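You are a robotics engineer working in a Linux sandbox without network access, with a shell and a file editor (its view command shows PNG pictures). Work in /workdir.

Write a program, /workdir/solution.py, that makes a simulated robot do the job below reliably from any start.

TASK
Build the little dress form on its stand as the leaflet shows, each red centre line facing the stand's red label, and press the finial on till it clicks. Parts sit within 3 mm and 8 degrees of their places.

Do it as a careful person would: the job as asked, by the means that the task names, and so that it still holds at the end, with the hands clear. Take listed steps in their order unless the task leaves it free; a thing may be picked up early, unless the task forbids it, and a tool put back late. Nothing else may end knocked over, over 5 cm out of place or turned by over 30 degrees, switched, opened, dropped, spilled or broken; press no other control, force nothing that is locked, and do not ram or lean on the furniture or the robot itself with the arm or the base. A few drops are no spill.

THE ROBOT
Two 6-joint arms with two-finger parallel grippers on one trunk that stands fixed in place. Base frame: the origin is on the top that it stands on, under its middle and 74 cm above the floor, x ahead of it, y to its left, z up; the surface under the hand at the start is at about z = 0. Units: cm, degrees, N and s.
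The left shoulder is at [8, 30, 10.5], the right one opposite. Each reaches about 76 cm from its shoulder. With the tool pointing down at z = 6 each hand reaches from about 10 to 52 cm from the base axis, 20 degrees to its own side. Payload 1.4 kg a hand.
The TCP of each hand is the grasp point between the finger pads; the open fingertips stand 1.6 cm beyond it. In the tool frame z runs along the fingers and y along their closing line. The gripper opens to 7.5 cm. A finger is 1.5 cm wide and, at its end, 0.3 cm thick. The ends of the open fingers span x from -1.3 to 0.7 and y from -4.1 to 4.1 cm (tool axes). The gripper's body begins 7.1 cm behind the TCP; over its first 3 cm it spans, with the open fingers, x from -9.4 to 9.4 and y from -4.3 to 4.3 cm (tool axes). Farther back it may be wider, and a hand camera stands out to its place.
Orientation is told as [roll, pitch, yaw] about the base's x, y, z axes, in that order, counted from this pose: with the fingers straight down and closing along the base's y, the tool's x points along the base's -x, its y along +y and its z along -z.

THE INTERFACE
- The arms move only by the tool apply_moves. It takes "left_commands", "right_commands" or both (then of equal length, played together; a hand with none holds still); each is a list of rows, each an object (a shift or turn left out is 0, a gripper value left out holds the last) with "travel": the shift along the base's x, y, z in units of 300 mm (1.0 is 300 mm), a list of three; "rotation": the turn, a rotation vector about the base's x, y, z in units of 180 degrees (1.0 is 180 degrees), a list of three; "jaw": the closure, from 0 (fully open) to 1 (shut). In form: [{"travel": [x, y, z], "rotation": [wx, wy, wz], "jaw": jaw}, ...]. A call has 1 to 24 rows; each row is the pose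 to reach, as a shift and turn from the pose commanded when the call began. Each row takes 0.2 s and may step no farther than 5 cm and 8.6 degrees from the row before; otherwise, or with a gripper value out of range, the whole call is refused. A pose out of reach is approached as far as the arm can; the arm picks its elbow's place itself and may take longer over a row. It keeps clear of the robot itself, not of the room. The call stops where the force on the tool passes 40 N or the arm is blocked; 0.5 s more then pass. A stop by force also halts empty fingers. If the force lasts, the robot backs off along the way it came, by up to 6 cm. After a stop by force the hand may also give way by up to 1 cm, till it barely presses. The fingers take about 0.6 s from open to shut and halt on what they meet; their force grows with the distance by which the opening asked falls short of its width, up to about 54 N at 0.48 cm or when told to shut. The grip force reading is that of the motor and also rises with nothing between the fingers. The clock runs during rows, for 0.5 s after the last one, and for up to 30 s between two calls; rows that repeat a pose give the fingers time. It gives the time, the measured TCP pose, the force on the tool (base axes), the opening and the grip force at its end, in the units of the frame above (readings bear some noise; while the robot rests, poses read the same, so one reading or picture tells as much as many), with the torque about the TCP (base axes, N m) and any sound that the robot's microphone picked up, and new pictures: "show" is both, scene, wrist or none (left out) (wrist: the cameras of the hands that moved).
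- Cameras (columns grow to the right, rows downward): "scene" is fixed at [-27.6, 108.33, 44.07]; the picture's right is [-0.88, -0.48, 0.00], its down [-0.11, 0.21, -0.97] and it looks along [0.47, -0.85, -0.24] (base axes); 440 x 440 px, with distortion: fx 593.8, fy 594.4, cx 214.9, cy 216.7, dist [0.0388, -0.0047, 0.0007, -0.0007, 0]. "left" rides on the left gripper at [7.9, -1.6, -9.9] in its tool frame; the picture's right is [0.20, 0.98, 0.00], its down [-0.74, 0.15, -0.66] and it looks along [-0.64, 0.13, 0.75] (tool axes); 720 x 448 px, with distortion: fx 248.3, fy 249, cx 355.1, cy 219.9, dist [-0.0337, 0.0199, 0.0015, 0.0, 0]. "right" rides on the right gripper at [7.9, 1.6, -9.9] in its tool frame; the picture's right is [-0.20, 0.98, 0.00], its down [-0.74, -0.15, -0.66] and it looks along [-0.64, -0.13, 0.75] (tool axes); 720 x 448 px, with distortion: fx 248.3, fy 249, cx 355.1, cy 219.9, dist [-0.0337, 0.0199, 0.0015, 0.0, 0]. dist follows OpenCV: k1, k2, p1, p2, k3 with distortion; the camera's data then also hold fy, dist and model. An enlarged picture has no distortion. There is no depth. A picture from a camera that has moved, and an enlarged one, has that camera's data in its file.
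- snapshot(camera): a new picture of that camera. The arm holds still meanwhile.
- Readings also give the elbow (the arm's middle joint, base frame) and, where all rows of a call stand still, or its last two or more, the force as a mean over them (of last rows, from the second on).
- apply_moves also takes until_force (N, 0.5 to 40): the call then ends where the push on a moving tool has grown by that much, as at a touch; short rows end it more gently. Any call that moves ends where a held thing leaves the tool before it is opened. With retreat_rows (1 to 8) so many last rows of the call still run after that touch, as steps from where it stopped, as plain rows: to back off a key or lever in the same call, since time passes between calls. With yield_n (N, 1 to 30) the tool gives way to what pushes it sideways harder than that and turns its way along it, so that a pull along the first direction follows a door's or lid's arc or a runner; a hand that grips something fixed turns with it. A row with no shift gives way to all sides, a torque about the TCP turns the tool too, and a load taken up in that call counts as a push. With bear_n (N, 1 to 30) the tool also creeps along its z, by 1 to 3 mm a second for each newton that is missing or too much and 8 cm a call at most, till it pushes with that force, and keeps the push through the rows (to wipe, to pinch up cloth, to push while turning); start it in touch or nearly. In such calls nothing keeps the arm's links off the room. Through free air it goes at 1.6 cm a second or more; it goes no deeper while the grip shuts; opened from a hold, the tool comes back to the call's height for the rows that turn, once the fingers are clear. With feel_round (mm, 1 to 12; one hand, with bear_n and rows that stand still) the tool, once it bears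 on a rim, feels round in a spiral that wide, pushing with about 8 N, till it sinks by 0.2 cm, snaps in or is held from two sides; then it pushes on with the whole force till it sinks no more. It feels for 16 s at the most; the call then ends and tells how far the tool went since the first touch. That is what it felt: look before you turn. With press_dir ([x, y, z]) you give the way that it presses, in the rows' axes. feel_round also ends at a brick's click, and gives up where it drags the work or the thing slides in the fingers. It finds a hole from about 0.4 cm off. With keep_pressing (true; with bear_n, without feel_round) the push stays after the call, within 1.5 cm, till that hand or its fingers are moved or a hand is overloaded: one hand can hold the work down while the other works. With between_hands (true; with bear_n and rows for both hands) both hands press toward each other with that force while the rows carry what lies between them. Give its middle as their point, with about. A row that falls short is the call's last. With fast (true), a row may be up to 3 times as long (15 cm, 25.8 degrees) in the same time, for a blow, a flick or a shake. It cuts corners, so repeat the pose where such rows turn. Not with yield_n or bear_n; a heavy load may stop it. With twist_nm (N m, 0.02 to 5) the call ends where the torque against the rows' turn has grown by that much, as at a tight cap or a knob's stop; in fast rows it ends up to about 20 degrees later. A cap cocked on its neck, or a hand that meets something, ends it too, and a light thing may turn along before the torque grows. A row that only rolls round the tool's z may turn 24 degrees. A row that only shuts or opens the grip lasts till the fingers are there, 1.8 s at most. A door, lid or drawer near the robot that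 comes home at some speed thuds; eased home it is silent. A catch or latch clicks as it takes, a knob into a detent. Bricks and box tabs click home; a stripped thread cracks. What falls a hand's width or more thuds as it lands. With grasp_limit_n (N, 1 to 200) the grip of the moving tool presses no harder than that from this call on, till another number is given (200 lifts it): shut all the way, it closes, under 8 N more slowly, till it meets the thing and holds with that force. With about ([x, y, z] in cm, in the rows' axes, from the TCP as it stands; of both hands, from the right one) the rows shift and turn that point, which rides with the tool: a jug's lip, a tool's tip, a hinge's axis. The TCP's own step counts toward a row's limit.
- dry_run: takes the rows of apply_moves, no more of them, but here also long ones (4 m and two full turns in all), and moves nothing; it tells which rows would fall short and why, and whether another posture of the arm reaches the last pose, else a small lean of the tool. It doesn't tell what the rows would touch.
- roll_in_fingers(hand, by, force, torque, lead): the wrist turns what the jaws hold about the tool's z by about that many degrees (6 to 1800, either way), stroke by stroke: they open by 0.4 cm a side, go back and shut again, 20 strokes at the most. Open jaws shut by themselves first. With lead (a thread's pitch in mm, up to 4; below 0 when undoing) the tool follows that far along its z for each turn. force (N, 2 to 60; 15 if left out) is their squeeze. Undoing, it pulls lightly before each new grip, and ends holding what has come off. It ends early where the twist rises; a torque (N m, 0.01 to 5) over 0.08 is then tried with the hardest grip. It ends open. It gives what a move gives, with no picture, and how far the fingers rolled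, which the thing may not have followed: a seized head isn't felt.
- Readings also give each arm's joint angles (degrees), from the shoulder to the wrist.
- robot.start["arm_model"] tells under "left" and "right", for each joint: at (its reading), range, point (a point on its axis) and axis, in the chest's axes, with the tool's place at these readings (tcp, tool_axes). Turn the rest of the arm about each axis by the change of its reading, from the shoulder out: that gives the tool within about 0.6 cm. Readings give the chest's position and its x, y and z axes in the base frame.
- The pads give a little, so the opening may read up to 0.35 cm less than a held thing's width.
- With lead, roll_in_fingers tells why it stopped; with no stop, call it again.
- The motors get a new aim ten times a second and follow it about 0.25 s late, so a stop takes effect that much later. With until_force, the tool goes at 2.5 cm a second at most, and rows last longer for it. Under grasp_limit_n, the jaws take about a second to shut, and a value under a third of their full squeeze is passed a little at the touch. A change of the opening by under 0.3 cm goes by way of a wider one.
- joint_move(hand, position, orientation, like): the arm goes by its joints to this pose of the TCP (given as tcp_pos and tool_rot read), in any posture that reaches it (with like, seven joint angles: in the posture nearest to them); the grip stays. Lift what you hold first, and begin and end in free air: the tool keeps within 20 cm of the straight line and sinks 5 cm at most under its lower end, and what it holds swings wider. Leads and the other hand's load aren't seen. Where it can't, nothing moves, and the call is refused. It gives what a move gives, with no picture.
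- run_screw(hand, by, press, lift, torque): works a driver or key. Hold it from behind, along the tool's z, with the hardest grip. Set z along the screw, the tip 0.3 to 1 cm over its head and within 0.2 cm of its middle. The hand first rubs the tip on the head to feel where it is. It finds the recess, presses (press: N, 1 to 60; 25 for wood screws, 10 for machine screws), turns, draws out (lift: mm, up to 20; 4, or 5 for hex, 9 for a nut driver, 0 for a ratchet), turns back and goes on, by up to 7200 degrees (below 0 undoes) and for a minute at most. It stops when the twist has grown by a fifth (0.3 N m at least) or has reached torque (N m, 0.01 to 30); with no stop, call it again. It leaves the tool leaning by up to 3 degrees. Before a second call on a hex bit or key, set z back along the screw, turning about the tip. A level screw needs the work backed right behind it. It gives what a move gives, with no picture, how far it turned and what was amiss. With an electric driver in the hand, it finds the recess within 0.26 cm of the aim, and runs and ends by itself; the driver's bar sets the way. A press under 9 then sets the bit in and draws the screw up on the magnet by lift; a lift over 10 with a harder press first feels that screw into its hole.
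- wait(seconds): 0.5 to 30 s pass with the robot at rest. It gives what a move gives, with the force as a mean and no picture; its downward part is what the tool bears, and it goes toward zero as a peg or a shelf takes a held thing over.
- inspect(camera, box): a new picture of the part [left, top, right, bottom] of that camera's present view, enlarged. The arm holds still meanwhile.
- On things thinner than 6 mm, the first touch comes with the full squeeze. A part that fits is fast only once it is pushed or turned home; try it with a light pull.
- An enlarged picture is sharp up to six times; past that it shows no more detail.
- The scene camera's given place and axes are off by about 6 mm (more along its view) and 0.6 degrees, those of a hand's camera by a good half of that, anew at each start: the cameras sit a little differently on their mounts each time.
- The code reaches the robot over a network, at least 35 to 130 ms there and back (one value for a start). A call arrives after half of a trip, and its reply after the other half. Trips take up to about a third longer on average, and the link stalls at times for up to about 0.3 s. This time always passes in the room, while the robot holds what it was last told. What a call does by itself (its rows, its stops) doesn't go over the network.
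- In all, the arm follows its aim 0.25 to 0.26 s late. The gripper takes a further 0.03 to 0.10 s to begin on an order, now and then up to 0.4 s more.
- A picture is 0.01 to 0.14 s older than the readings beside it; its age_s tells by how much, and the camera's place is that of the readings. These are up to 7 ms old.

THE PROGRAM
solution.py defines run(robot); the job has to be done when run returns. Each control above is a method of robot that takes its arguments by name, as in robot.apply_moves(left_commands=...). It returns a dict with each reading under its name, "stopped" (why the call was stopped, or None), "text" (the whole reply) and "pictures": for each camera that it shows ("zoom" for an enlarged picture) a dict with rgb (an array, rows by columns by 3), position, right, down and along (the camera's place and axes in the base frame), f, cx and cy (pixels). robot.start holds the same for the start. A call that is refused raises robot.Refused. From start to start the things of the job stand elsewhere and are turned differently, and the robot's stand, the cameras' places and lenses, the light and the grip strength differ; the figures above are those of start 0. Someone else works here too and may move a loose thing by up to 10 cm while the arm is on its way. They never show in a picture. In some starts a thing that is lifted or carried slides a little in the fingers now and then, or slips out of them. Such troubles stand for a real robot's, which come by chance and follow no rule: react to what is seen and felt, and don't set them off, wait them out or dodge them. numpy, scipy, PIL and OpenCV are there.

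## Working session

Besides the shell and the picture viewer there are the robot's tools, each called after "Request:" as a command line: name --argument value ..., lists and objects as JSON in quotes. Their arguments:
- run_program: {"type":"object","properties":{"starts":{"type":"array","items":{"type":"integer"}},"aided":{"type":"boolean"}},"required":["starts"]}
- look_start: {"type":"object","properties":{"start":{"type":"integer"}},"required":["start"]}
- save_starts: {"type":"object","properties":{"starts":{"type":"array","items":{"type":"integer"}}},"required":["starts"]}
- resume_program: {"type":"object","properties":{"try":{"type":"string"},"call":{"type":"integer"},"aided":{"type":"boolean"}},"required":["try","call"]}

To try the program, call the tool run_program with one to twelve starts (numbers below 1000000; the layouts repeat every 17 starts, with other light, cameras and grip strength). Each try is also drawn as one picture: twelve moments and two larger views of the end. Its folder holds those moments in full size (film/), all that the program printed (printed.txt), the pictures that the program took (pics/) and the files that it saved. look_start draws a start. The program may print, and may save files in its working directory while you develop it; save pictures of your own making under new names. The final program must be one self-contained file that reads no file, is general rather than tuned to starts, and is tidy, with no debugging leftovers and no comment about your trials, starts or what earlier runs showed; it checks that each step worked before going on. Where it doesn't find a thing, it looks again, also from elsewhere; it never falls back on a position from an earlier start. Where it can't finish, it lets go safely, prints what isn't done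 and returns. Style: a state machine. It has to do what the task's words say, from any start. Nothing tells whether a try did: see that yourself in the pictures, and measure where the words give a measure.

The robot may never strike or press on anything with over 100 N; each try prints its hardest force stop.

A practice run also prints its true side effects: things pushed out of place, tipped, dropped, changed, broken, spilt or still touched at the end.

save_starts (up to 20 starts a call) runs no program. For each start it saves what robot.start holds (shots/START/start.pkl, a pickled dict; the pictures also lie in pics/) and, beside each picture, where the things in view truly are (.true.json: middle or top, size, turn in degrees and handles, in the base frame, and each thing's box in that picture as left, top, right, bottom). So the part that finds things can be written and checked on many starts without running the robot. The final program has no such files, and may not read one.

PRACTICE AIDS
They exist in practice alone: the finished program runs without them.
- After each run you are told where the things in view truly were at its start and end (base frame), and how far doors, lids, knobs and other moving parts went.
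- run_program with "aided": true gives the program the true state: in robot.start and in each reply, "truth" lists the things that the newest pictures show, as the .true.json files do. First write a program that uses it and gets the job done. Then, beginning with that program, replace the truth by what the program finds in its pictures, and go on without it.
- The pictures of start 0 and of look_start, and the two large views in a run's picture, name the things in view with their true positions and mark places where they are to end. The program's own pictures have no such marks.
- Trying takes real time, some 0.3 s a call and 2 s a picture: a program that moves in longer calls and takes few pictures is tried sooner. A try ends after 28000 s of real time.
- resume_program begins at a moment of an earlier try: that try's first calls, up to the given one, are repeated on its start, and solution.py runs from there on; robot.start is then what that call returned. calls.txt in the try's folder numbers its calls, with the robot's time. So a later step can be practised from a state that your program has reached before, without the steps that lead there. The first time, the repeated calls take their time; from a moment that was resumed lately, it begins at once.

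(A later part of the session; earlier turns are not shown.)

```bash
cd /workdir; cat src/j_find.py src/k_eyes.py
```

```text
# ---------------------------------------------------------------- finding parts

def directions(count):
    z, around = np.linspace(-1, 1, count), 2.39996 * np.arange(count)
    return np.c_[np.sqrt(1 - z * z) * np.cos(around), np.sqrt(1 - z * z) * np.sin(around), z]


SIGHT_LINES = directions(200)

# The turns that a coarse search has to tell apart, for a part that stands upright.
SEARCH_TURNS = {
    'stand': range(0, 180, 15), 'holder': range(0, 90, 22), 'hip': range(0, 180, 15), 'bust': range(0, 360, 18),
    'waist': range(0, 180, 18), 'cage': range(0, 180, 15), 'arm': range(0, 360, 45), 'neck': (0, 90), 'finial': (0,),
    'plate': (0,), 'pole': (0, 30, 60),
}


@functools.cache
def sketch(kind, line):
    """Some points of a part's outline as seen along one of the sight lines, and their normals."""
    P, N, _, _ = SHAPES[kind].outline(SHAPES[kind].middle + 30 * SIGHT_LINES[line])
    return np.stack([P, N])[:, np.linspace(0, len(P) - 1, 40).astype(int)].astype('f4')


@functools.cache
def attitudes(kind):
    """The ways, other than upright, in which a part can come to rest."""
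    skin, downs = SHAPES[kind].skin - SHAPES[kind].middle, directions(1500)
    height = (skin @ downs.T).max(0)
    found = [-EZ]
    for i in np.argsort(height):
        if height[i] <= height[downs @ downs[i] > 0.97].min() + 0.01 and (found @ downs[i]).max() < 0.75:
            found.append(downs[i])
    return [turn_between(down, -EZ) if down[2] < 0.999 else rx(180) for down in found[1:]]


class EdgeMap:
    """For each pixel of a picture and each of eight directions, how far it is to an edge that runs so."""

    def __init__(self, shot):
        self.shot = shot
        r, g, b = np.moveaxis(shot.lens.tones(1.0), -1, 0)
        channels = np.dstack([(r + g + b) / 3, r - b, 1.4 * (r - g)])
        gx, gy = (cv2.Sobel(channels, cv2.CV_32F, *order) / 8 for order in ((1, 0), (0, 1)))
        even, odd = (gx * gx - gy * gy).sum(-1), 2 * (gx * gy).sum(-1)
        strength, angle = np.hypot(even, odd) ** 0.5, np.arctan2(odd, even) / 2
        y, x = np.indices(r.shape, 'f4')
        beside = [cv2.remap(strength, x + s * np.cos(angle), y + s * np.sin(angle), cv2.INTER_LINEAR) for s in (-1, 1)]
        blue = cv2.erode(blue_in(shot.lens), np.ones((5, 5), 'u1')) > 0
        edge = (strength >= np.maximum(*beside)) & (strength > max(0.018, 3.5 * np.median(strength))) & ~blue
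        self.distance = np.array([cv2.distanceTransform((~edge | (np.cos(2 * angle - k * np.pi / 4) < 0.72)).astype('u1'), cv2.DIST_L2, 3)
                                  for k in range(8)])
        coarse = np.c_[x[::4, ::4].ravel(), y[::4, ::4].ravel()]
        free = shot.sees(carry(shot.pose, 24 * shot.lens.rays(coarse.astype(float))))
        self.free = cv2.resize(free.reshape(x[::4, ::4].shape).astype('u1'), r.shape[::-1], interpolation=cv2.INTER_NEAREST) > 0

    def look_up(self, C):
        """Rows and columns of points in the camera's frame, and whether the picture shows them."""
        uv = self.shot.lens.pixels(C)
        u, v = np.moveaxis(np.clip(uv + 0.5, 0, self.shot.lens.size - 1).astype(int), -1, 0)
        return v, u, self.free[v, u] & (C[..., 2] > 1)

    def is_bare(self, P):
        """Whether the picture shows the points, and no edge anywhere near them."""
        C = carry(inverse(self.shot.pose), P)
        v, u, shown = self.look_up(C)
        reach = 3.2 * self.shot.lens.f[0] / np.maximum(C[:, 2], 1)
        around = cv2.distanceTransform(self.free.astype('u1'), cv2.DIST_L2, 3)[v, u]
        return shown & (self.distance[:, v, u].min(0) > reach) & (around > reach)

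    def match(self, kind, poses, tolerance):
        """For each pose, how much of the outline lies on edges, and how much of it the picture shows."""
        local = (inverse(self.shot.pose) @ poses).astype('f4')
        R, middle = local[:, :3, :3], local[:, :3, :3] @ SHAPES[kind].middle + local[:, :3, 3]
        near = self.shot.lens.shows(self.shot.lens.pixels(middle), -10) & (np.linalg.norm(middle, axis=1) < 58) & (middle[:, 2] > 4)
        hits, total = np.zeros((2, len(poses)))
        if near.any():
            lines, index = np.unique((-(middle[near, None] @ R[near])[:, 0] @ SIGHT_LINES.T).argmax(1), return_inverse=True)
            turned_sketch = np.array([sketch(kind, line) for line in lines])[index] @ R[near, None].swapaxes(-1, -2)
            C, N = turned_sketch[:, 0] + local[near, None, :3, 3], turned_sketch[:, 1]
            v, u, shown = self.look_up(C)
            way = np.round(np.arctan2(N[..., 1], N[..., 0]) * 8 / np.pi).astype(int) % 8
            miss = self.distance[way, v, u] * C[..., 2] / self.shot.lens.f[0] / tolerance
            hits[near], total[near] = (np.maximum(0, 1 - miss * miss) * shown).mean(1), shown.mean(1)
        return hits, total


def resting(room, kind, turn, places):
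    """Poses of a part that is turned so and rests at each of the places, leaning where it is on the board's edge."""
    skin = (SHAPES[kind].skin - SHAPES[kind].middle) @ turn.T
    foot = skin[skin[:, 2] < skin[:, 2].min() + 0.3, :2]
    local = (places - room.board[:3, 3]) @ room.board[:3, :2]
    beyond = np.abs(local) - BOARD_HALF
    outward = (np.sign(local) * (beyond == beyond.max(1, keepdims=True))) @ room.board[:2, :2].T
    beyond, extent = beyond.max(1), foot @ outward.T
    lean = np.where((beyond > 0) & (beyond < -extent.min(0) - 0.1), BOARD_TOP / np.maximum(beyond + extent.max(0), 1.8), 0)
    R = Rotation.from_rotvec(np.cross(EZ, np.c_[outward, 0 * lean]) * lean[:, None]).as_matrix()
    poses = np.tile(np.eye(4), (len(places), 1, 1))
    poses[:, :3, :3] = R @ turn
    poses[:, :3, 3] = np.c_[places[:, :2], np.where(beyond > 0, lean * extent.max(0), BOARD_TOP)]
    poses[:, :3, 3] -= R @ (turn @ SHAPES[kind].middle + skin[:, 2].min() * EZ)
    return poses


def loose_doubt(room, thing, turn, shift):
    """How far off a loose part may be; where it stands flat, it can neither lean nor float."""
    foot = carry(thing.pose, thing.shape.skin[thing.shape.skin[:, 2] < 0.3])
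    inside = room.inside_board(foot)
    if lean_of(thing.pose) < 3 and thing.pose[2, 3] < 1 and (inside.min() > -0.5 * np.ptp(inside) + 0.8 or inside.max() < -0.8):
        return spread([1.5 if thing.kind == 'pole' else 0.25] * 2 + [turn], [shift, shift, 0.04])
    return spread([max(3, turn / 3)] * 2 + [turn], [shift, shift, 0.25])


# The red marks: points along each, the way it faces, and how many degrees round the part its surroundings reach.
MARKS = {kind: (SHAPES[kind].solids[0].front_line(), -EY, sweep)
         for kind, sweep in (('hip', 20), ('waist', 24), ('bust', 22), ('neck', 36))}
MARKS['stand'] = (along_line([0, -3.8, 1.4], [0, -2.6, 1.4]), EZ, 80)


def red_evidence(thing, shots, others):
    """How strongly the pictures speak for the red mark where the thing's pose has it: over 0 for, under 0 against."""
    line, normal, sweep = MARKS[thing.kind]
    fan = carry(thing.pose, [line @ rz(angle).T for angle in np.linspace(-sweep, sweep, 25)])
    total = 0.0
    for shot in shots:
        facing = unit(shot.eye - fan[12]) @ thing.pose[:3, :3] @ normal
        seen = shot.sees(fan[12], [thing, *others]) & (facing > 0.25)
        if seen.sum() >= 4:
            tones = sample(shot.lens.tones(1.0), shot.project(fan[:, seen]))
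            redness = np.median(tones[..., 0] - tones[..., 1], 1)
            contrast = redness[8:17].max() - max(np.median(redness[:7]), np.median(redness[-7:]))
            pixels = min(2, 0.19 * facing[seen].mean() * shot.lens.f[0] / np.linalg.norm(shot.eye - thing.middle))
            total += seen.mean() * pixels * np.clip(contrast / (0.025 * pixels + 0.015) - 1, -0.7, 1)
    return total


def face_front(thing, shots, others):
    """Turns a part about its axis to where the pictures have its red mark; True if that changed its pose."""
    if thing.kind not in MARKS:
        return False
    poses = [thing.pose @ pose(R=rz(turn)) for turn in (ROUND if thing.kind == 'neck' else (0, 180))]
    evidence = np.array([red_evidence(thing.moved(at), shots, others) for at in poses])
    if evidence.max() - evidence[0] < 0.15 + 0.3 * evidence.max():
        return False
    thing.pose = poses[(ndimage.gaussian_filter1d(evidence, len(poses) / 20, mode='wrap') + evidence / 2).argmax()]
    return True


class Finder:
    """Searches pictures for parts round a place on the table."""

    def __init__(self, room, centre, radius):
        self.room, self.maps = room, []
        self.cells = room.table_cells(centre, radius, 1.0)

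    def add(self, shot):
        self.maps.append(EdgeMap(shot))
        self.cells = self.cells[~self.maps[-1].is_bare(self.cells + EZ)]

    def score(self, kind, poses, tolerance):
        hits, total = np.sum([edges.match(kind, poses, tolerance) for edges in self.maps], 0)
        return hits / (total + 0.8)

    def proposals(self, kind, turns, count):
        """The poses, well apart, at which the part's outline lies best on the edges."""
        cells = self.cells
        for thing in self.room.things:
            if (thing.kind, kind) != ('holder', 'pole') and thing.pose[2, 3] < 4:
                cells = cells[thing.gap(cells + 0.6 * EZ) > 0.3]
        if not len(cells):
            return []
        scores = np.array([self.score(kind, resting(self.room, kind, turn, cells), 1.0) for turn in turns])
        steps = np.array(list(itertools.product((-0.5, 0, 0.5), (-0.5, 0, 0.5), [0])))
        found = []
        for _ in range(4 * count):
            i, j = np.unravel_index(scores.argmax(), scores.shape)
            alike = [np.trace(turn.T @ turns[i]) > 2.3 for turn in turns]
            scores[np.ix_(alike, np.linalg.norm(cells - cells[j], axis=1) < 1.9)] = 0
            poses = np.concatenate([resting(self.room, kind, rz(d) @ turns[i], cells[j] + steps) for d in (-7, 0, 7)])
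            fine = self.score(kind, poses, 0.5)
            found.append((fine.max(), poses[fine.argmax()]))
        return [at for score, at in sorted(found, key=lambda item: -item[0])[:count] if score > 0.2]

    def views(self, thing):
        """The pictures that show the thing best."""
        points = carry(thing.pose, thing.shape.skin[::10])
        worth = [edges.shot.sees(points, self.room.things).mean() / np.linalg.norm(edges.shot.eye - thing.middle) for edges in self.maps]
        return [self.maps[i].shot for i in np.argsort(worth)[::-1][:6] if worth[i] > 0.006]

    def verified(self, thing):
        """Fits the part, and tells how far the pictures bear it out."""
        shots = self.views(thing)
        for reaches in ((0.7, 0.4), (0.25, 0.15)):
            thing.doubt = loose_doubt(self.room, thing, 12, 0.6)
            fit([thing], shots, self.room.things, reaches, cameras=False)
        values = [trace.support() for trace in trace_all([thing], shots, self.room.things, 0.1)]
        return sum(value.mean() for value in values) / (len(values) + 0.5) if len(values) > 1 else 0.0

    def find(self, kind, any_way_up):
        """The best supported part of that kind which isn't known yet, or None."""
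        starts = self.proposals(kind, [rz(yaw) for yaw in SEARCH_TURNS[kind]], 3)
        starts += [thing.pose for thing in self.room.things if (thing.kind, kind) == ('holder', 'pole')]
        if any_way_up and kind not in ('stand', 'holder', 'plate'):
            starts += self.proposals(kind, [rz(yaw) @ turn for turn in attitudes(kind) for yaw in range(0, 360, 20)], 6)
        things = [Thing(kind, SHAPES[kind], at) for at in starts]
        scores = [self.verified(thing) for thing in things]
        log('      find', kind, any_way_up, np.round(scores, 2))
        if not things or max(scores) < (0.4 if any_way_up else 0.48):
            return None
        thing = things[np.argmax(scores)]
        if face_front(thing, [edges.shot for edges in self.maps], self.room.things):
            self.verified(thing)
        return thing

# ---------------------------------------------------------------- keeping track of things

# Everything that is to be found, in the order in which it is looked for.
KIT = ('stand', 'holder', 'hip', 'bust', 'waist', 'cage', 'pole', 'first arm', 'second arm', 'neck', 'finial', 'plate')
PLAIN, PRESENT = 0.55, 0.4


def points_of(thing, every=5):
    return carry(thing.pose, thing.shape.skin[::every])


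class Eyes:
    """Knows where the things of the kit are, and keeps that in step with what the cameras show."""

    def __init__(self, planner):
        self.planner, self.rig, self.room = planner, planner.rig, planner.room
        self.parts = {}
        self.last_seen = {}
        self.doubted = []

    @property
    def missing(self):
        return [name for name in KIT if name not in self.parts]

    def forget(self, name):
        self.last_seen[name] = thing = self.parts.pop(name)
        if thing in self.room.things:
            self.room.things.remove(thing)

    def calibrate(self):
        """Finds the fingers and the board, and returns the pictures taken for that."""
        arms, taken = list(self.rig.arms.values()), []
        for arm in arms:
            picture = self.rig.robot.start['pictures'][arm.hand]
            arm.find_fingers(Lens(picture, arm.cast))
            taken.append((arm, arm.snapshot(picture)))
        for turn in (0, 35, -30):
            for arm in arms:
                start = arm.tool
                way = [start, lifted(start @ pose(R=ry(-22)), 6)] if turn == 0 else [start]
                arm.follow([joints_for(arm.hand, T, 9) for T in [*way, lookout(arm.hand, turn)]])
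                self.rig.pause()
                taken.append((arm, arm.snapshot()))
                if arm.model.eye is arm.model.mount:
                    arm.find_fingers(taken[-1][1].lens)
            self.room.board = find_board([shot for _, shot in taken])
            if self.room.board is not None:
                for arm, shot in taken[::-1]:
                    arm.locate(shot)
                if all(arm.model.sightings for arm in arms):
                    break
        if not any(arm.model.sightings for arm in arms):
            self.room.board = None
            raise Trouble('the project board is nowhere to be seen')
        self.rig.recentre([shot for _, shot in taken])
        return taken

    def look_round(self, scout, arm, looks):
        self.rig.park(arm.other)
        return [(arm, shot) for shot in (scout.look(arm) for _ in range(looks)) if shot]

    def survey(self, taken):
        """Looks over the whole table with both hands and finds what it can."""
        scout = Scout(self.planner, self.room.board[:3, 3], 45, [shot for _, shot in taken])
        for arm in self.rig.arms.values():
            taken = taken + self.look_round(scout, arm, 5)
        for arm, shot in taken:
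            if not shot.located:
                arm.locate(shot)
        self.rig.recentre(scout.shots)
        finder = Finder(self.room, self.room.board[:3, 3], 58)
        for shot in scout.shots:
            finder.add(shot)
        self.identify(finder)
        return scout, finder

    def search(self, centre, radius, looks, tools=None):
        """Looks round a place, with one free hand after the other, until nothing is missing."""
        arms = sorted((arm for arm in self.rig.arms.values() if not arm.load), key=lambda arm: -SIDE[arm.hand] * centre[1])
        for arm in arms:
            arm.climb()
        self.room.unseen = 10.5
        scout, finder = tools or (Scout(self.planner, centre, radius), Finder(self.room, centre, radius + 10))
        for arm in arms:
            for _, shot in self.look_round(scout, arm, looks):
                finder.add(shot)
            self.identify(finder)
            if not self.missing:
                break

    def identify(self, finder):
        for any_way_up in (False, True):
            for name in self.missing:
                thing = finder.find(kind_of(name), any_way_up)
                if thing:
                    self.parts[name] = thing
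                    self.room.things.append(thing)
                    log('   found', name, thing)
        if not self.missing:
            self.room.unseen = 0.0

    def look_from(self, arm, views):
        """Takes a picture from the first of the poses that the arm gets to, or else from where it is; tells which."""
        arrived = any(arm.travel(T, 1) for T in views)
        if not arrived:
            log('   no viewpoint', len(views))
        self.rig.pause()
        arm.snapshot()
        return arrived

    def refit(self, thing, shots, starts, doubt, base=None):
        """Fits a thing, and its base with it, from one start after the other until it shows plainly; tells the support."""
        others = [other for other in self.room.things if other not in (thing, base)]
        best = (-1.0, None, None)
        for at, reach in starts:
            trial, cameras = [thing.moved(at)], [copy.copy(shot) for shot in shots]
            for _ in range(2):
                trial[0].doubt = doubt(trial[0], reach)
                trial[1:] = [base.moved(base.pose, spread([0.3, 0.3, 1], [0.16 * reach] * 2 + [0.03]))] if base else []
                fit(trial, cameras, others, [r for r in (1.2, 0.8, 0.45, 0.2, 0.1) if r <= reach])
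                if not face_front(trial[0], cameras, others + trial[1:]):
                    break
            share, count = support(trial[0], cameras, others + trial[1:])
            best = max(best, (share * min(1, count / 40), trial, cameras), key=lambda item: item[0])
            if best[0] > PLAIN:
                break
        log('      refit', thing.kind, '%.2f' % best[0], best[1], best[2], others)
        if best[0] > PRESENT:
            for known, fitted in zip([*shots, thing, base], best[2] + best[1]):
                known.pose = fitted.pose
        return best[0]

    def confirm(self, thing, arm):
        """Measures a loose part from close by; tells the error of the arm's pose there, or None if the part is gone."""
        shot = arm.zoom(points_of(thing))
        starts = [(thing.pose, 0.5), (thing.pose, 1.2)]
        if self.refit(thing, [shot], starts, lambda part, reach: loose_doubt(self.room, part, 8 * reach, 0.6 * reach)) > PRESENT:
            return arm.error_in(shot)
        return None

    def measure_load(self, arm, shots, reach, base=None):
        """Measures how the part lies in the fingers, even if it has slid; tells the error of the arm's pose, or None."""
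        held, tool = arm.carried(), arm.tool
        slides = [pose([x, 0, z], ry(turn)) for x, z, turn in
                  [(0, 0, 0), (0, 0.8, 0), (0, 0, 14), (0, 0, -14), (0.8, 0.3, 0), (-0.8, 0.3, 0), (0, 0.5, 28), (0, 0.5, -28)]]
        starts = [(held.pose, reach)] + [(tool @ slide @ arm.load.pose, 1.2) for slide in slides]
        for shot in shots:
            shot.doubt = shot.doubt + spread(0.1, 0.05)
        if self.refit(held, shots, starts, lambda part, width: spread(6 * width ** 2, 0.5 * width ** 2), base) <= PRESENT:
            return None
        error = arm.error_in(shots[0])
        arm.load.pose = inverse(tool) @ error @ held.pose
        return error

    def check_round(self, shot):
        """The names of the things that the picture should show and doesn't."""
        edges, gone = EdgeMap(shot), []
        for name, thing in self.parts.items():
            if thing in self.room.things and np.linalg.norm(thing.middle - shot.eye) < 36 and self.doubted.count(name) < 2:
                in_view = shot.sees(points_of(thing), [other for other in self.room.things if other is not thing]).mean()
                (hits,), (total,) = edges.match(thing.kind, thing.pose[None], 0.6)
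                if in_view > 0.75 and total > 0.7 and thing.pose[2, 3] < 4 and name != 'holder':
                    log('      round', name, '%.2f' % (hits / total))
                    if hits < 0.2 * total:
                        gone.append(name)
        self.doubted += gone
        return gone
```

```bash
cd /workdir; cat src/l_job.py
```

```text
# ---------------------------------------------------------------- the job

MOST_SETBACKS = 14
MOST_LEGS = 70
SEATED = np.array([0.22, 0.2, 7.0])


class State(enum.Enum):
    SURVEY = enum.auto()
    SEARCH = enum.auto()
    CHOOSE = enum.auto()
    FETCH = enum.auto()
    SET_DOWN = enum.auto()
    PRESENT = enum.auto()
    LINE_UP = enum.auto()
    ENTER = enum.auto()
    SEAT = enum.auto()
    PRESS = enum.auto()
    RELEASE = enum.auto()
    CHECK = enum.auto()
    AUDIT = enum.auto()
    RECOVER = enum.auto()
    PUT_AWAY = enum.auto()
    LOWER = enum.auto()
    WITHDRAW = enum.auto()
    END = enum.auto()


# Once the job is over, a setback only leads on to the next way of getting clear.
WAY_OUT = {State.PUT_AWAY: State.LOWER, State.LOWER: State.WITHDRAW, State.WITHDRAW: State.END}


class Job:
    """The state machine: each state is the method of that name, which returns the next state."""

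    def __init__(self, robot):
        self.rig = Rig(robot)
        self.room = self.rig.room
        self.planner = Planner(self.rig)
        self.eyes = Eyes(self.planner)
        self.parts = self.eyes.parts
        self.built = []
        self.name = self.leg = self.error = self.trouble = None
        self.setbacks = collections.Counter()
        self.legs = self.attempts = 0
        self.clicked = False

    def run(self, state=State.SURVEY):
        while state is not State.END:
            log('STATE', state, self)
            try:
                state = getattr(self, state.name.lower())()
            except (Trouble, self.rig.robot.Refused, ValueError, LookupError, cv2.error) as trouble:
                log('TROUBLE', trouble)
                self.trouble = trouble
                self.setbacks[self.name] += 1
                hopeless = self.setbacks[self.name] > MOST_SETBACKS + 3
                state = WAY_OUT.get(state, State.END if self.room.board is None else State.PUT_AWAY if hopeless else State.RECOVER)
        self.report()

    def report(self):
        undone = [name for name in STEPS if name not in self.built]
        if undone:
            print(f"Not done: {', '.join(undone)} not in place ({self.trouble}).")
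        elif not self.clicked:
            print('The form is built, but the finial was not heard to click.')
        else:
            print('The form is built and the finial has clicked.')

    @property
    def arm(self):
        return self.leg.arm

    @property
    def joint(self):
        return STEPS[self.name]

    @property
    def base(self):
        return self.parts[self.joint.base]

    def place_of(self, name):
        """The pose that a part has in the form, or will have."""
        if name == 'stand' or name in self.built:
            return self.parts[name].pose
        return self.place_of(STEPS[name].base) @ STEPS[name].seat

    def lose(self, *names):
        for name in names:
            self.eyes.forget(name)
        self.built = [name for name in self.built if name not in names]
        return State.SEARCH

    # ---- finding

    def survey(self):
        tools = self.eyes.survey(self.eyes.calibrate())
        if self.eyes.missing:
            self.eyes.search(self.room.board[:3, 3], 45, 3, tools)
        if all(name in self.parts for name in ('first arm', 'second arm')):
            arms = sorted((self.parts['first arm'], self.parts['second arm']), key=lambda part: part.pose[1, 3])
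            self.parts['first arm'], self.parts['second arm'] = arms
        return State.CHOOSE

    def search(self):
        """Looks for what is missing, first round where it was, then all over the table."""
        self.setbacks[self.name] += 1
        missing = self.eyes.missing
        for name in missing:
            if name not in self.parts and name in self.eyes.last_seen:
                self.eyes.search(self.eyes.last_seen[name].middle, 15, 3)
        if self.eyes.missing:
            self.eyes.search(self.room.board[:3, 3], 50, 6)
        if self.built and 'stand' in missing and 'stand' in self.parts:
            move = self.parts['stand'].pose @ inverse(self.eyes.last_seen['stand'].pose)
            for name in self.built:
                self.parts[name].pose = move @ self.parts[name].pose
        if self.eyes.missing:
            self.setbacks[self.name] += 3
            raise Trouble(f"{', '.join(self.eyes.missing)} not found")
        return State.CHOOSE

    # ---- moving parts

    def plan(self, name, detour, keep_off=()):
        """Sets the next leg for a part; False if there is none."""
        joint, keep_off = STEPS[name], [self.parts[other].middle for other in ('stand', *keep_off)]
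        leg = self.planner.next_leg(self.parts[name], joint, joint.seats(self.place_of(joint.base)), detour, keep_off)
        if leg:
            self.name, self.leg = name, leg
        log('   plan', name, detour, leg)
        return leg is not None

    def choose(self):
        """Decides which part goes where next: to its seat, to a better place on the board, or out of the way."""
        self.legs += 1
        if self.legs > MOST_LEGS or self.setbacks[self.name] > MOST_SETBACKS:
            return State.PUT_AWAY
        if self.eyes.missing:
            return State.SEARCH
        loose = [name for name in STEPS if name not in self.built]
        if not loose:
            return State.AUDIT
        if self.rig.holder:
            self.parts[self.name].pose = self.arm.carried().pose
            if self.plan(self.name, 4 if self.name == loose[0] and self.attempts < 6 else -np.inf):
                return State.PRESENT if self.leg.final else State.SET_DOWN
            raise Trouble(f'there is no place for the {self.name}')

        def distance(name, *others):
            return min(np.linalg.norm((self.parts[name].middle - self.parts[other].middle)[:2]) for other in others)

        for name in loose[1:]:
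            if name not in ('cage', 'hip', 'waist') and distance(name, 'stand') < FORM_ZONE and self.plan(name, -np.inf):
                return State.FETCH
        staged = self.name == loose[0] and self.leg and not self.leg.final
        if self.plan(loose[0], 99 if staged else 4):
            return State.FETCH
        self.setbacks[self.name] += 1
        for name in sorted(loose[1:], key=lambda other: distance(other, loose[0], 'stand')):
            if distance(name, loose[0], 'stand') < FORM_ZONE and self.plan(name, -np.inf, loose[:1]):
                return State.FETCH
        raise Trouble(f'there is no way to take the {loose[0]}')

    def go(self, T):
        """Takes the working arm to a pose, or has later plans avoid that pose."""
        self.rig.park(self.arm.other)
        if not self.arm.travel(T):
            self.planner.shun(self.arm, self.leg.goal @ self.leg.grip if self.arm.load else self.parts[self.name].pose @ self.leg.grip)
            raise Trouble(f'there is no way for the {self.arm.hand} arm')
        self.rig.pause()
        return self.eyes.check_round(self.arm.snapshot())

    def fetch(self):
        arm, leg, part = self.arm, self.leg, self.parts[self.name]
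        believed, rise = part.pose, rise_over(part.kind, part.pose)
        arm.open_to(opening_for(leg.width))
        gone = self.go(lifted(believed @ leg.grip, rise))
        error = None if gone else self.eyes.confirm(part, arm)
        if error is None:
            return self.lose(*gone or [self.name])
        if part.kind in ('plate', 'finial'):
            part.pose = part.pose @ pose(R=rz(-yaw_of(inverse(believed) @ part.pose)))
        if (np.array(apart(part.pose, believed)) > [0.6, 7]).any():
            return State.CHOOSE
        grip = error @ part.pose @ leg.grip
        arm.slide(lifted(grip, 1.2), 1.0, until_force=20)
        arm.settle(lifted(grip, 1.2), 0.1, until_force=20)
        arm.slide(grip, 0.6, until_force=20)
        arm.settle(grip, 0.06, until_force=20)
        log('   at', difference(arm.tool, grip)[3:], arm.force)
        if apart(arm.tool, grip)[0] < 0.35:
            arm.open_to(0)
            log('   gap', arm.gap, leg.width)
            if -0.5 < arm.gap - leg.width < 0.35:
                self.room.things.remove(part)
                arm.load, self.attempts = part.moved(inverse(leg.grip)), 0
                arm.slide(lifted(arm.tool, rise), 1.0)
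                return State.PRESENT if leg.final else State.SET_DOWN
            arm.open_to(opening_for(leg.width))
        arm.slide(lifted(arm.tool, rise), 1.0)
        self.planner.shun(arm, grip)
        raise Trouble(f'the fingers missed the {self.name}')

    def has_slid(self, rise):
        """Whether the part lies so differently in the fingers that the leg has to be planned anew."""
        grip = inverse(self.arm.load.pose)
        if self.leg.final:
            grip = inverse(self.leg.goal) @ self.joint.nearest_seat(self.base.pose, self.arm.carried().pose) @ grip
        distance, angle = apart(grip, self.leg.grip)
        log('   slid', '%.2f %.1f' % (distance, angle))
        return (distance > 0.3 or angle > 5) and (angle > 35 or not self.planner.can_handle(
            self.arm, None, self.leg.goal @ grip, self.leg.width, rise))

    def set_down(self):
        arm, leg, part = self.arm, self.leg, self.parts[self.name]
        rise = rise_over(part.kind, leg.goal)
        gone = self.go(lifted(leg.goal @ inverse(arm.load.pose), rise))
        if gone:
            return self.lose(*gone)
        error = self.eyes.measure_load(arm, [arm.zoom(points_of(arm.carried()))], 0.8)
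        if self.has_slid(rise):
            return State.CHOOSE
        down = (np.eye(4) if error is None else error) @ leg.goal @ inverse(arm.load.pose)
        arm.slide(lifted(down, 0.9), 1.0, until_force=15)
        for _ in range(3):
            arm.slide(lifted(down, -0.1), 0.3, until_force=12)
            log('   down', difference(arm.tool, down)[3:], arm.force)
            if arm.tool[2, 3] < down[2, 3] + 0.08 or arm.force[2] > 4:
                break
        part.pose = shifted(leg.goal, (arm.tool - down)[:3, 3] * [1, 1, 0])
        self.let_go(rise)
        arm.snapshot()
        return State.CHOOSE if self.eyes.confirm(part, arm) is not None else self.lose(self.name)

    def let_go(self, rise):
        self.arm.load = None
        self.room.things.append(self.parts[self.name])
        self.arm.open_to(opening_for(self.leg.width))
        self.arm.slide(lifted(self.arm.tool, rise), 0.8)
        self.rig.pause()

    # ---- joining parts

    def target(self, height):
        """The pose of the hand that has the part at this height over its seat."""
        return self.error @ lifted(self.leg.goal, height) @ inverse(self.arm.load.pose)

    def off(self):
        """Where the held part is by the readings, from its seat."""
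        return (self.arm.tool - self.target(0))[:3, 3]

    def zooms(self, part):
        near = points_of(self.base)
        near = near[np.linalg.norm(near - carry(part.pose, self.joint.mouth), axis=1) < 7 + self.joint.hover / 2]
        return [arm.zoom(np.r_[points_of(part), near]) for arm in (self.arm, self.arm.other)]

    def measure(self, reach=0.5):
        """Measures the held part against its seat with both cameras; tells how far it is off sideways, in height and in angle."""
        self.rig.pause()
        shots = self.zooms(self.arm.carried())
        self.error = self.eyes.measure_load(self.arm, shots, reach, self.base)
        if self.error is None:
            self.attempts += 3
            raise Trouble(f'the {self.name} does not show in the fingers')
        held = self.arm.load.moved(inverse(self.error) @ self.arm.carried().pose)
        share = support(self.base, shots, [*self.room.things, held])[0]
        log('   measure', np.round(self.joint.offset(self.base.pose, held.pose), 2), 'base %.2f' % share, self.arm.force)
        if share < 0.3:
            self.lose('stand' if self.setbacks[self.name] < 6 else self.joint.base)
            raise Trouble(f'the {self.joint.base} has moved')
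        if not self.has_slid(self.joint.hover):
            self.leg.goal = self.joint.nearest_seat(self.base.pose, held.pose)
            self.leg.grip = inverse(self.arm.load.pose)
            return self.joint.offset(self.base.pose, held.pose)
        raise Trouble(f'the {self.name} has slid in the fingers')

    def present(self):
        """Brings the part over its seat, and the other hand's camera to where it sees the joint."""
        arm, joint = self.arm, self.joint
        seated = self.leg.goal @ inverse(arm.load.pose)
        gone = self.go(lifted(seated, joint.hover))
        if gone:
            return self.lose(*gone)
        entering = arm.load.moved(lifted(self.leg.goal, joint.entry + 0.5))
        points = np.r_[points_of(entering, 7), points_of(self.base, 7)]
        points = points[np.linalg.norm(points - carry(entering.pose, joint.mouth), axis=1) < 5]
        works = [lifted(seated, height) for height in (joint.hover, 0, joint.hover + 2)]
        views = self.planner.viewpoints(arm.other, points, works, [self.parts[name] for name in ('stand', *self.built)])
        self.eyes.look_from(arm.other, views[self.attempts // 3:] + views)
        self.measure(0.8)
        return State.LINE_UP

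    def line_up(self):
        """Brings the part's mouth right over the opening."""
        arm, entry = self.arm, self.joint.entry
        arm.slide(self.target(max(self.off()[2], entry + 0.8)), 0.4)
        arm.slide(self.target(entry + 0.8), 0.4, until_force=15)
        for _ in range(3):
            arm.slide(self.target(entry + 0.35), 0.3, until_force=15)
            log('   settle', self.off(), arm.force)
            if np.hypot(*self.off()[:2]) < 0.05 or self.off()[2] > entry + 0.75:
                break
        if self.measure()[0] > 0.06:
            arm.slide(self.target(entry + 0.25), 0.3, until_force=15)
        return State.ENTER

    def push(self, height, force, aside=0.0):
        self.arm.slide(shifted(self.target(height), aside), 0.12, until_force=force)
        log('   push %.2f' % height, self.off(), self.arm.force)

    def enter(self):
        """Lowers the part into the opening, with a light push if it sticks; after a miss it aims a little to one side."""
        entry, hanging = self.joint.entry, max(0, self.arm.force[2])
        aside = rz(137 * self.attempts) @ EX * min(0.12, 0.04 * max(0, self.attempts - 1))
        for _ in range(5):
            self.push(entry - 0.4, 12, aside)
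            if self.off()[2] < entry - 0.23 or self.arm.force[2] - hanging > (3 if self.joint.mouth[0] else 7):
                break
        if self.measure()[1] < entry - 0.18:
            return State.PRESS if self.name == 'finial' else State.SEAT
        return self.back_off()

    def back_off(self):
        self.attempts += 1
        self.arm.slide(lifted(self.arm.tool, max(1.0, self.joint.entry + 1 - self.off()[2])), 0.3)
        if self.attempts % 3:
            self.measure()
            return State.LINE_UP
        raise Trouble(f'the {self.name} does not go in')

    def seat(self):
        for height in (self.joint.entry / 3, 0.05):
            self.push(height, 12)
        for _ in range(4):
            self.push(-0.15, 20)
            if self.measure()[1] < 0.12:
                return State.RELEASE
        return State.RELEASE if self.off()[2] < SEATED[1] else self.back_off()

    def press(self):
        """Presses the finial on until it clicks."""
        self.rig.heard = ''
        for height in (0.22, 0.05, *[-0.2] * 10):
            self.push(height, 20)
            self.clicked = any(sound in self.rig.heard for sound in ('snap', 'click'))
            if self.clicked or self.arm.force[2] > 28:
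                break
        return State.RELEASE if self.clicked or self.measure()[1] < 0.1 else self.back_off()

    def release(self):
        arm = self.arm
        self.parts[self.name].pose = self.joint.facing_front(self.base.pose, inverse(self.error) @ arm.carried().pose)
        for _ in range(4):
            arm.slide(lifted(arm.tool, 0.1), 0.1)
            log('   eased', self.off(), arm.force)
            if arm.force[2] < 3:
                break
        self.let_go(self.joint.hover)
        return State.CHECK

    def offset_seen(self, name, shots):
        """How far the pictures have a part off its seat; None if they don't show it there."""
        part, joint = self.parts[name], STEPS[name]
        base = self.parts[joint.base]
        starts = [(part.pose, 0.5), (joint.nearest_seat(base.pose, part.pose), 0.8), (part.pose, 1.2)]
        if self.eyes.refit(part, shots, starts, lambda _, reach: spread(5 * reach, 0.4 * reach), base) <= PRESENT:
            return None
        log('   check', name, np.round(joint.offset(base.pose, part.pose), 2), part)
        return np.abs(joint.offset(base.pose, part.pose))

    def check(self):
        """Looks whether the part sits in its place without the hand."""
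        part = self.parts[self.name]
        offset = self.offset_seen(self.name, self.zooms(part))
        if offset is None:
            return self.lose(self.name)
        if (offset < SEATED).all() or self.name == 'finial' and self.clicked:
            part.pose = self.joint.facing_front(self.base.pose, part.pose)
            self.built.append(self.name)
            return State.CHOOSE
        raise Trouble(f'the {self.name} does not sit in its place')

    # ---- ending

    def audit(self):
        """Looks once more at the form's arms, which hang free and could have been brushed by a later step."""
        for name in ('first arm', 'second arm'):
            points, bust = points_of(self.parts[name]), self.parts['bust']
            arm = self.rig.arms['left' if points[0, 1] > bust.middle[1] else 'right']
            self.rig.park(arm.other)
            if self.eyes.look_from(arm, self.planner.viewpoints(arm, points, [arm.other.tool], [self.parts[name]])):
                offset = self.offset_seen(name, [arm.zoom(np.r_[points, points_of(bust)])])
                if offset is None:
                    return self.lose(name)
                if (offset > 2 * SEATED).any():
                    self.built.remove(name)
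                    return State.CHOOSE
        return State.WITHDRAW

    def recover(self):
        """Gets clear after a setback, and takes stock of a part that has left the fingers."""
        if self.leg and self.arm.has_dropped():
            part = self.parts[self.name]
            part.pose, self.arm.load = self.arm.carried().pose, None
            near_seat = self.leg.final and apart(part.pose, self.leg.goal)[0] < self.joint.hover + 1
            self.arm.raise_by(3.0)
            if not near_seat:
                return self.lose(self.name)
            self.room.things.append(part)
            self.arm.open_to(opening_for(self.leg.width))
            self.rig.pause()
            return State.CHECK
        if self.leg and self.arm.load and self.leg.final:
            height = self.arm.carried().pose[2, 3] - self.leg.goal[2, 3]
            self.arm.raise_by(np.clip(self.joint.hover - height, 0, self.joint.hover))
        self.rig.pause()
        return State.CHOOSE

    def put_away(self):
        """Sets a part that is still held down on the board."""
        if self.rig.holder and self.plan(self.name, -np.inf):
            self.set_down()
        return State.LOWER

    def lower(self):
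        """Where a part is held even now, lowers it until it rests on something, and lets go."""
        arm = self.rig.holder
        if arm:
            height, arm.load = points_of(arm.carried())[:, 2].min(), None
            arm.slide(lifted(arm.tool, -height), 0.5, until_force=8)
            arm.open_to(opening_for(self.leg.width))
            arm.raise_by(5.0)
        return State.WITHDRAW

    def withdraw(self):
        for arm in self.rig.arms.values():
            self.rig.park(arm)
        return State.END


def run(robot):
    Job(robot).run()
```

```bash
cd /workdir; cat xlib.py e7.py; cat bench.py; cat t38.py; cat brief.sh; cat ed.py; cat res.sh; ls runs
```

```text
import pickle,time,io,os
np.set_printoptions(precision=2,suppress=True,linewidth=200)
NAMES=dict(hip='hip',waist='waist',bust='bust',neck='neck s',arm='arm',plate='plate',finial='finial',pole='pole',stand='small form',cage='cage')
def tkind(t):
    for k,n in NAMES.items():
        if n in t['name']: return k
def truth_pose(kind,t):
    off=dict(arm=[.33,0,0],hip=[0,-.13,0],bust=[0,.22,0]).get(kind,[0,0,0])
    return pose(np.r_[t['centre'][:2],max(t['foot_top_z'][0],.6) if t['foot_top_z'][0]>.3 else 0]+rz(t['yaw'])@off,rz(t['yaw']))
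_gs=gripper_shape
def gripper_shape(*a):
    s=_gs(*a); s.key=a; return s
def show(T): return '%s yaw %.1f lean %.1f'%(T[:3,3],yaw_of(T),lean_of(T))
KNOWN={'stopped','text','clock','chest position','chest axes','pictures','arm_model','truth'}|{h+'_'+k for h in HANDS for k in ('tcp_pos','tool_rot','force','wrist_torque','finger_gap','grasp_force','joint angles','elbow')}
CALLS=[]; T0=time.time()
class Counter:
    def __init__(self,robot,n=0): self.r=robot; self.n=n; self.start=robot.start; self.Refused=robot.Refused; self.last={}
    def __getattr__(self,name):
        f=getattr(self.r,name)
        def g(**k):
            self.n+=1; t=time.time(); rep=f(**k); self.last=rep; CALLS.append((self.n,name,k,{x:v for x,v in rep.items() if x not in ('pictures','text','arm_model')},time.time()-t))
            extra=[x for x in rep if x not in KNOWN and not any(w in x for w in ('mean force','joints allow','taken','cx and cy'))]
            if extra: print('   [%d] extra'%self.n,{x:rep[x] for x in extra})
            if rep.get('stopped'): print('   [%d] stopped:'%self.n,rep['stopped'])
            return rep
        return g
def unpack_lens(png,f,centre,dist,cast=0.0):
    return Lens(dict(rgb=cv2.imdecode(png,1),f=f[0],fy=f[1],cx=centre[0],cy=centre[1],dist=dist),cast)
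def save(path,obj,robot=None):
    G={id(v):k for k,v in globals().items() if isinstance(v,type) and getattr(v,'__module__',None)==Thing.__module__}
    G.update({id(ROUND):'ROUND',id(SQUARE):'SQUARE'})
    S={id(v):k for k,v in SHAPES.items()}; J={id(v):k for k,v in STEPS.items()}
    class Pk(pickle.Pickler):
        def persistent_id(self,o):
            if robot is not None and o is robot: return ('robot',)
            if id(o) in G: return ('g',G[id(o)])
            if id(o) in S: return ('s',S[id(o)])
            if id(o) in J: return ('j',J[id(o)])
            if isinstance(o,Shape) and hasattr(o,'key'): return ('k',o.key)
            if isinstance(o,Lens):
                if not hasattr(o,'png'): o.png=cv2.imencode('.png',o.rgb)[1]
                return ('l',(o.png,o.f,o.centre,o.distortion,o.cast))
    with open(path,'wb') as f: Pk(f).dump(obj)
def load(path,robot=None):
    lenses={}
    class Un(pickle.Unpickler):
        def persistent_load(self,p):
            if p[0]=='l':
                if id(p[1][0]) not in lenses: lenses[id(p[1][0])]=unpack_lens(*p[1])
                return lenses[id(p[1][0])]
            return robot if p[0]=='robot' else globals()[p[1]] if p[0]=='g' else SHAPES[p[1]] if p[0]=='s' else STEPS.get(p[1]) if p[0]=='j' else gripper_shape(*p[1])
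    return Un(open(path,'rb')).load()
JOB=[None]; NPIC=[0]; PICS=True
def true_of(thing):
    rd=JOB[0].rig.readings if JOB[0] else {}
    c=[t for t in rd.get('truth') or [] if tkind(t)==thing.kind]; b=TRUEBOARD
    if not c or not b: return ''
    T=pose(b[0])@inverse(JOB[0].room.board)@thing.pose; P=carry(T,thing.shape.skin); m=(P.max(0)+P.min(0))/2 if is_lying(T) else carry(T,thing.shape.middle)
    t=min(c,key=lambda t:np.linalg.norm(t['centre']-m))
    return ' TRUE d%s yaw %.0f tilt %.0f'%(m-t['centre'],t['yaw'],t['tilt'])+' (own yaw %.0f)'%yaw_of(T)
TRUEBOARD=[]
def overlay(shot,things,others=()):
    im=np.ascontiguousarray(shot.lens.rgb[...,::-1])
    for tr in trace_all(things,[shot],others,0.1):
        for u,s in zip(shot.project(tr.P),tr.support()):
            cv2.circle(im,(int(u[0]*16),int(u[1]*16)),14,(0,255,0) if s>.4 else (255,0,255),-1,cv2.LINE_AA,4)
    return im
def fmt(x):
    if isinstance(x,Thing): return x.kind+' '+show(x.pose)+true_of(x)
    if isinstance(x,Leg): return '%s grip yaw %.0f tilt %.0f w %.1f %s %s'%(x.arm.hand,yaw_of(x.grip@pose(R=FINGERS_DOWN)),180-lean_of(x.grip),x.width,'FINAL' if x.final else 'stage',show(x.goal))
    return str(x)
def log(tag,*a):
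    job=JOB[0]
    if tag=='STATE':
        job=JOB[0]=a[1]; r=job.rig.robot
        if not TRUEBOARD: TRUEBOARD.extend([t['centre'][:2]+[0] for t in r.start.get('truth') or [] if 'board' in t['name']][:1])
        print('==',a[0].name,job.name,'call',r.n,'clock',job.rig.readings.get('clock'),'real %.0f cpu %.0f'%(time.time()-T0,time.process_time()),flush=True)
        if PICS and a[0].name in ('CHOOSE','SEARCH','RECOVER','AUDIT'): save('state_%04d_%s.pkl'%(r.n,a[0].name),job,r)
    elif tag=='TROUBLE':
        print(tag,repr(a[0]))
        if not isinstance(a[0],Trouble): import traceback; print(traceback.format_exc())
    elif tag.strip()=='refit':
        kind,s,trial,shots,others=a; NPIC[0]+=1; n=job.rig.robot.n if job else 0
        print(tag,s,'#%d'%n,fmt(trial[0]))
        if PICS:
            cv2.imwrite('fit_%04d_%s.jpg'%(n,kind),np.hstack([overlay(z,trial,others) for z in shots[:3]]),[cv2.IMWRITE_JPEG_QUALITY,80])
    else: print(tag,*map(fmt,a))
_identify=Eyes.identify
def identify(self,finder):
    r=self.rig.robot; save('finder_%04d.pkl'%r.n,(self,[m.shot for m in finder.maps],finder.cells),r); _identify(self,finder)
Eyes.identify=identify
def run(robot):
    robot=Counter(robot); pickle.dump(robot.start,open('start.pkl','wb'))
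    try: Job(robot).run()
    finally: pickle.dump(CALLS,open('calls.pkl','wb'))
exec(open('/workdir/dev.py').read())
exec(open('/workdir/xlib.py').read())
import json
PICS=False
CAST={}
def cast_of(run,arm):
    if (run,arm.hand) not in CAST:
        r=run.replace('021','020'); d=json.load(open('/workdir/runs/%s/pics/000_%s.json'%(r,arm.hand))); d['rgb']=cv2.imread('/workdir/runs/%s/pics/000_%s.png'%(r,arm.hand))[...,::-1].copy()
        a=Arm.__new__(Arm); a.hand=arm.hand; a.rig=type('R',(),dict(readings={arm.hand+'_finger_gap':7.5})); a.model=arm.model
        CAST[run,arm.hand]=a.colour_cast(Lens(d))
    return CAST[run,arm.hand]
class Dummy: n=0
def case(f):
    job,obj,tb=load(f,Dummy()); JOB[0]=job; TRUEBOARD[:]=tb; tag=f.split('_')[-2]; run='_'.join(os.path.basename(f).split('_')[:2])
    shots=[obj[2]] if tag=='confirm' else obj[1]
    for s in shots:
        if np.ndim(s.lens.cast)==0: s.lens.cast=cast_of(run,job.rig.arms[s.hand.shape.key[0]])
    return job,obj,tag,shots
def err(thing):
    job=JOB[0]; c=[t for t in job.rig.readings.get('truth') or [] if tkind(t)==thing.kind]
    if not c: return np.full(4,np.nan)
    T=pose(TRUEBOARD[0])@inverse(job.room.board)@thing.pose; P=carry(T,thing.shape.skin); m=(P.max(0)+P.min(0))/2 if is_lying(T) else carry(T,thing.shape.middle)
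    t=min(c,key=lambda t:np.linalg.norm(t['centre']-m)); per=dict(pole=90,cage=180,plate=1e-3,finial=1e-3).get(thing.kind,360)
    return np.r_[m-t['centre'],np.nan if is_lying(T) else (yaw_of(T)-t['yaw']+per/2)%per-per/2]
LAST=[None]
def log(tag,*a):
    if tag.strip()=='refit': LAST[0]=a
def evaluate(f,turn=0):
    job,obj,tag,shots=case(f); t=time.process_time()
    R=pose(R=rz(turn))
    if tag=='confirm':
        thing,arm,shot=obj; arm.zoom=lambda p:shot; thing.pose=thing.pose@R; job.eyes.confirm(thing,arm)
    elif tag=='load':
        arm,shots,reach,base=obj; arm.load.pose=arm.load.pose@R; job.eyes.measure_load(arm,shots,reach,base)
    else:
        job.parts[obj[0]].pose=job.parts[obj[0]].pose@R; job.offset_seen(*obj)
    kind,s,trial,cams,others=LAST[0]
    return float(s),err(trial[0]),err(trial[1]) if len(trial)>1 else np.full(4,np.nan),time.process_time()-t
def show_case(out):
    kind,s,trial,cams,others=LAST[0]; im=np.hstack([overlay(z,trial,others) for z in cams])
    if out: cv2.imwrite(out,im)
    return im
def files(*kinds): return [f for f in sorted(glob.glob('/workdir/bench/*.pkl')) if (not kinds or f[:-4].split('_')[-1] in kinds) and not ('022_start29' in f and int(f.split('_')[-3])>890)]
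def _ev(a): return evaluate(*a)
def table(fs,turn=0,bad=3.5):
    from multiprocessing import Pool
    with Pool(2) as p: res=p.map(_ev,[(f,turn) for f in fs])
    by=collections.defaultdict(list)
    for f,r in zip(fs,res):
        by[tuple(f[:-4].split('_')[-2:])].append(r)
        if abs(r[1][3])>bad or np.abs(r[1][:3]).max()>.33 or r[0]<.5: print('  !',os.path.basename(f),r[0],r[1])
    for k,v in sorted(by.items()):
        E=np.array([r[1] for r in v]); B=np.array([r[2] for r in v]); rms=lambda x:np.sqrt(np.nanmean(x**2,0)) if np.isfinite(x).any() else 0
        print(k,len(v),'support %.3f'%np.mean([r[0] for r in v]),'rms',np.round(rms(E),3),'rel',np.round(rms(E-B),3),'t %.2f'%np.mean([r[3] for r in v]))
    return res
if __name__=='__main__':
    import warnings; warnings.simplefilter('ignore'); np.set_printoptions(precision=3)
    table(files(*sys.argv[2:]),float(sys.argv[1]))
src=open('/workdir/bench.py').read(); exec(src[:src.index("if __name__")])
ims=[]
for k in sys.argv[1:]:
    f=glob.glob('/workdir/bench/*%s*'%k)[0]; r=evaluate(f); im=show_case(None)
    cv2.putText(im,'%s %.2f %s'%(k,r[0],r[1]),(5,20),0,.6,(0,0,255),2)
    ims+=[im[:,i:i+720] for i in range(0,im.shape[1],720)]
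ims=[cv2.resize(i,(720,448)) for i in ims]
if len(ims)%2: ims.append(ims[0]*0)
cv2.imwrite('/workdir/v/a.jpg',np.vstack([np.hstack(ims[i:i+2]) for i in range(0,len(ims),2)]),[cv2.IMWRITE_JPEG_QUALITY,90])
#!/bin/bash
grep -E "found|plan |TROUBLE|stopped|extra|check |SEARCH|no viewpoint|Not done|built|Traceback|Error|== (RECOVER|WITHDRAW)" $1/printed.txt | cut -c1-${2:-175}
def sub(f,a,b):
    f=f if '/' in f or f.endswith('.py') else __import__('glob').glob('src/%s_*.py'%f)[0]
    s=open(f).read(); assert s.count(a)==1,(f,s.count(a),a); open(f,'w').write(s.replace(a,b))
#!/bin/bash
# res.sh state.pkl : solution.py that goes on from a saved state
cat > /tmp/e_res.py <<F
def run(robot):
    path='/workdir/$1'; n,state=os.path.basename(path)[6:-4].split('_',1)
    robot=Counter(robot,int(n)); job=load(path,robot); job.rig.readings.update(robot.start)
    $2
    try: job.run(State[state])
    finally: pickle.dump(CALLS,open('calls.pkl','wb'))
F
./mk.sh /tmp/e_res.py
002_start1
003_start11
004_start11
005_start11
006_start11
007_start3
008_start10
009_start3
010_start3
011_start3
012_start3
013_start3
014_start3
015_start3
016_start18
016_start22
017_start20
018_start7
019_start20
020_start22
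021_start22
022_start27
022_start29
```

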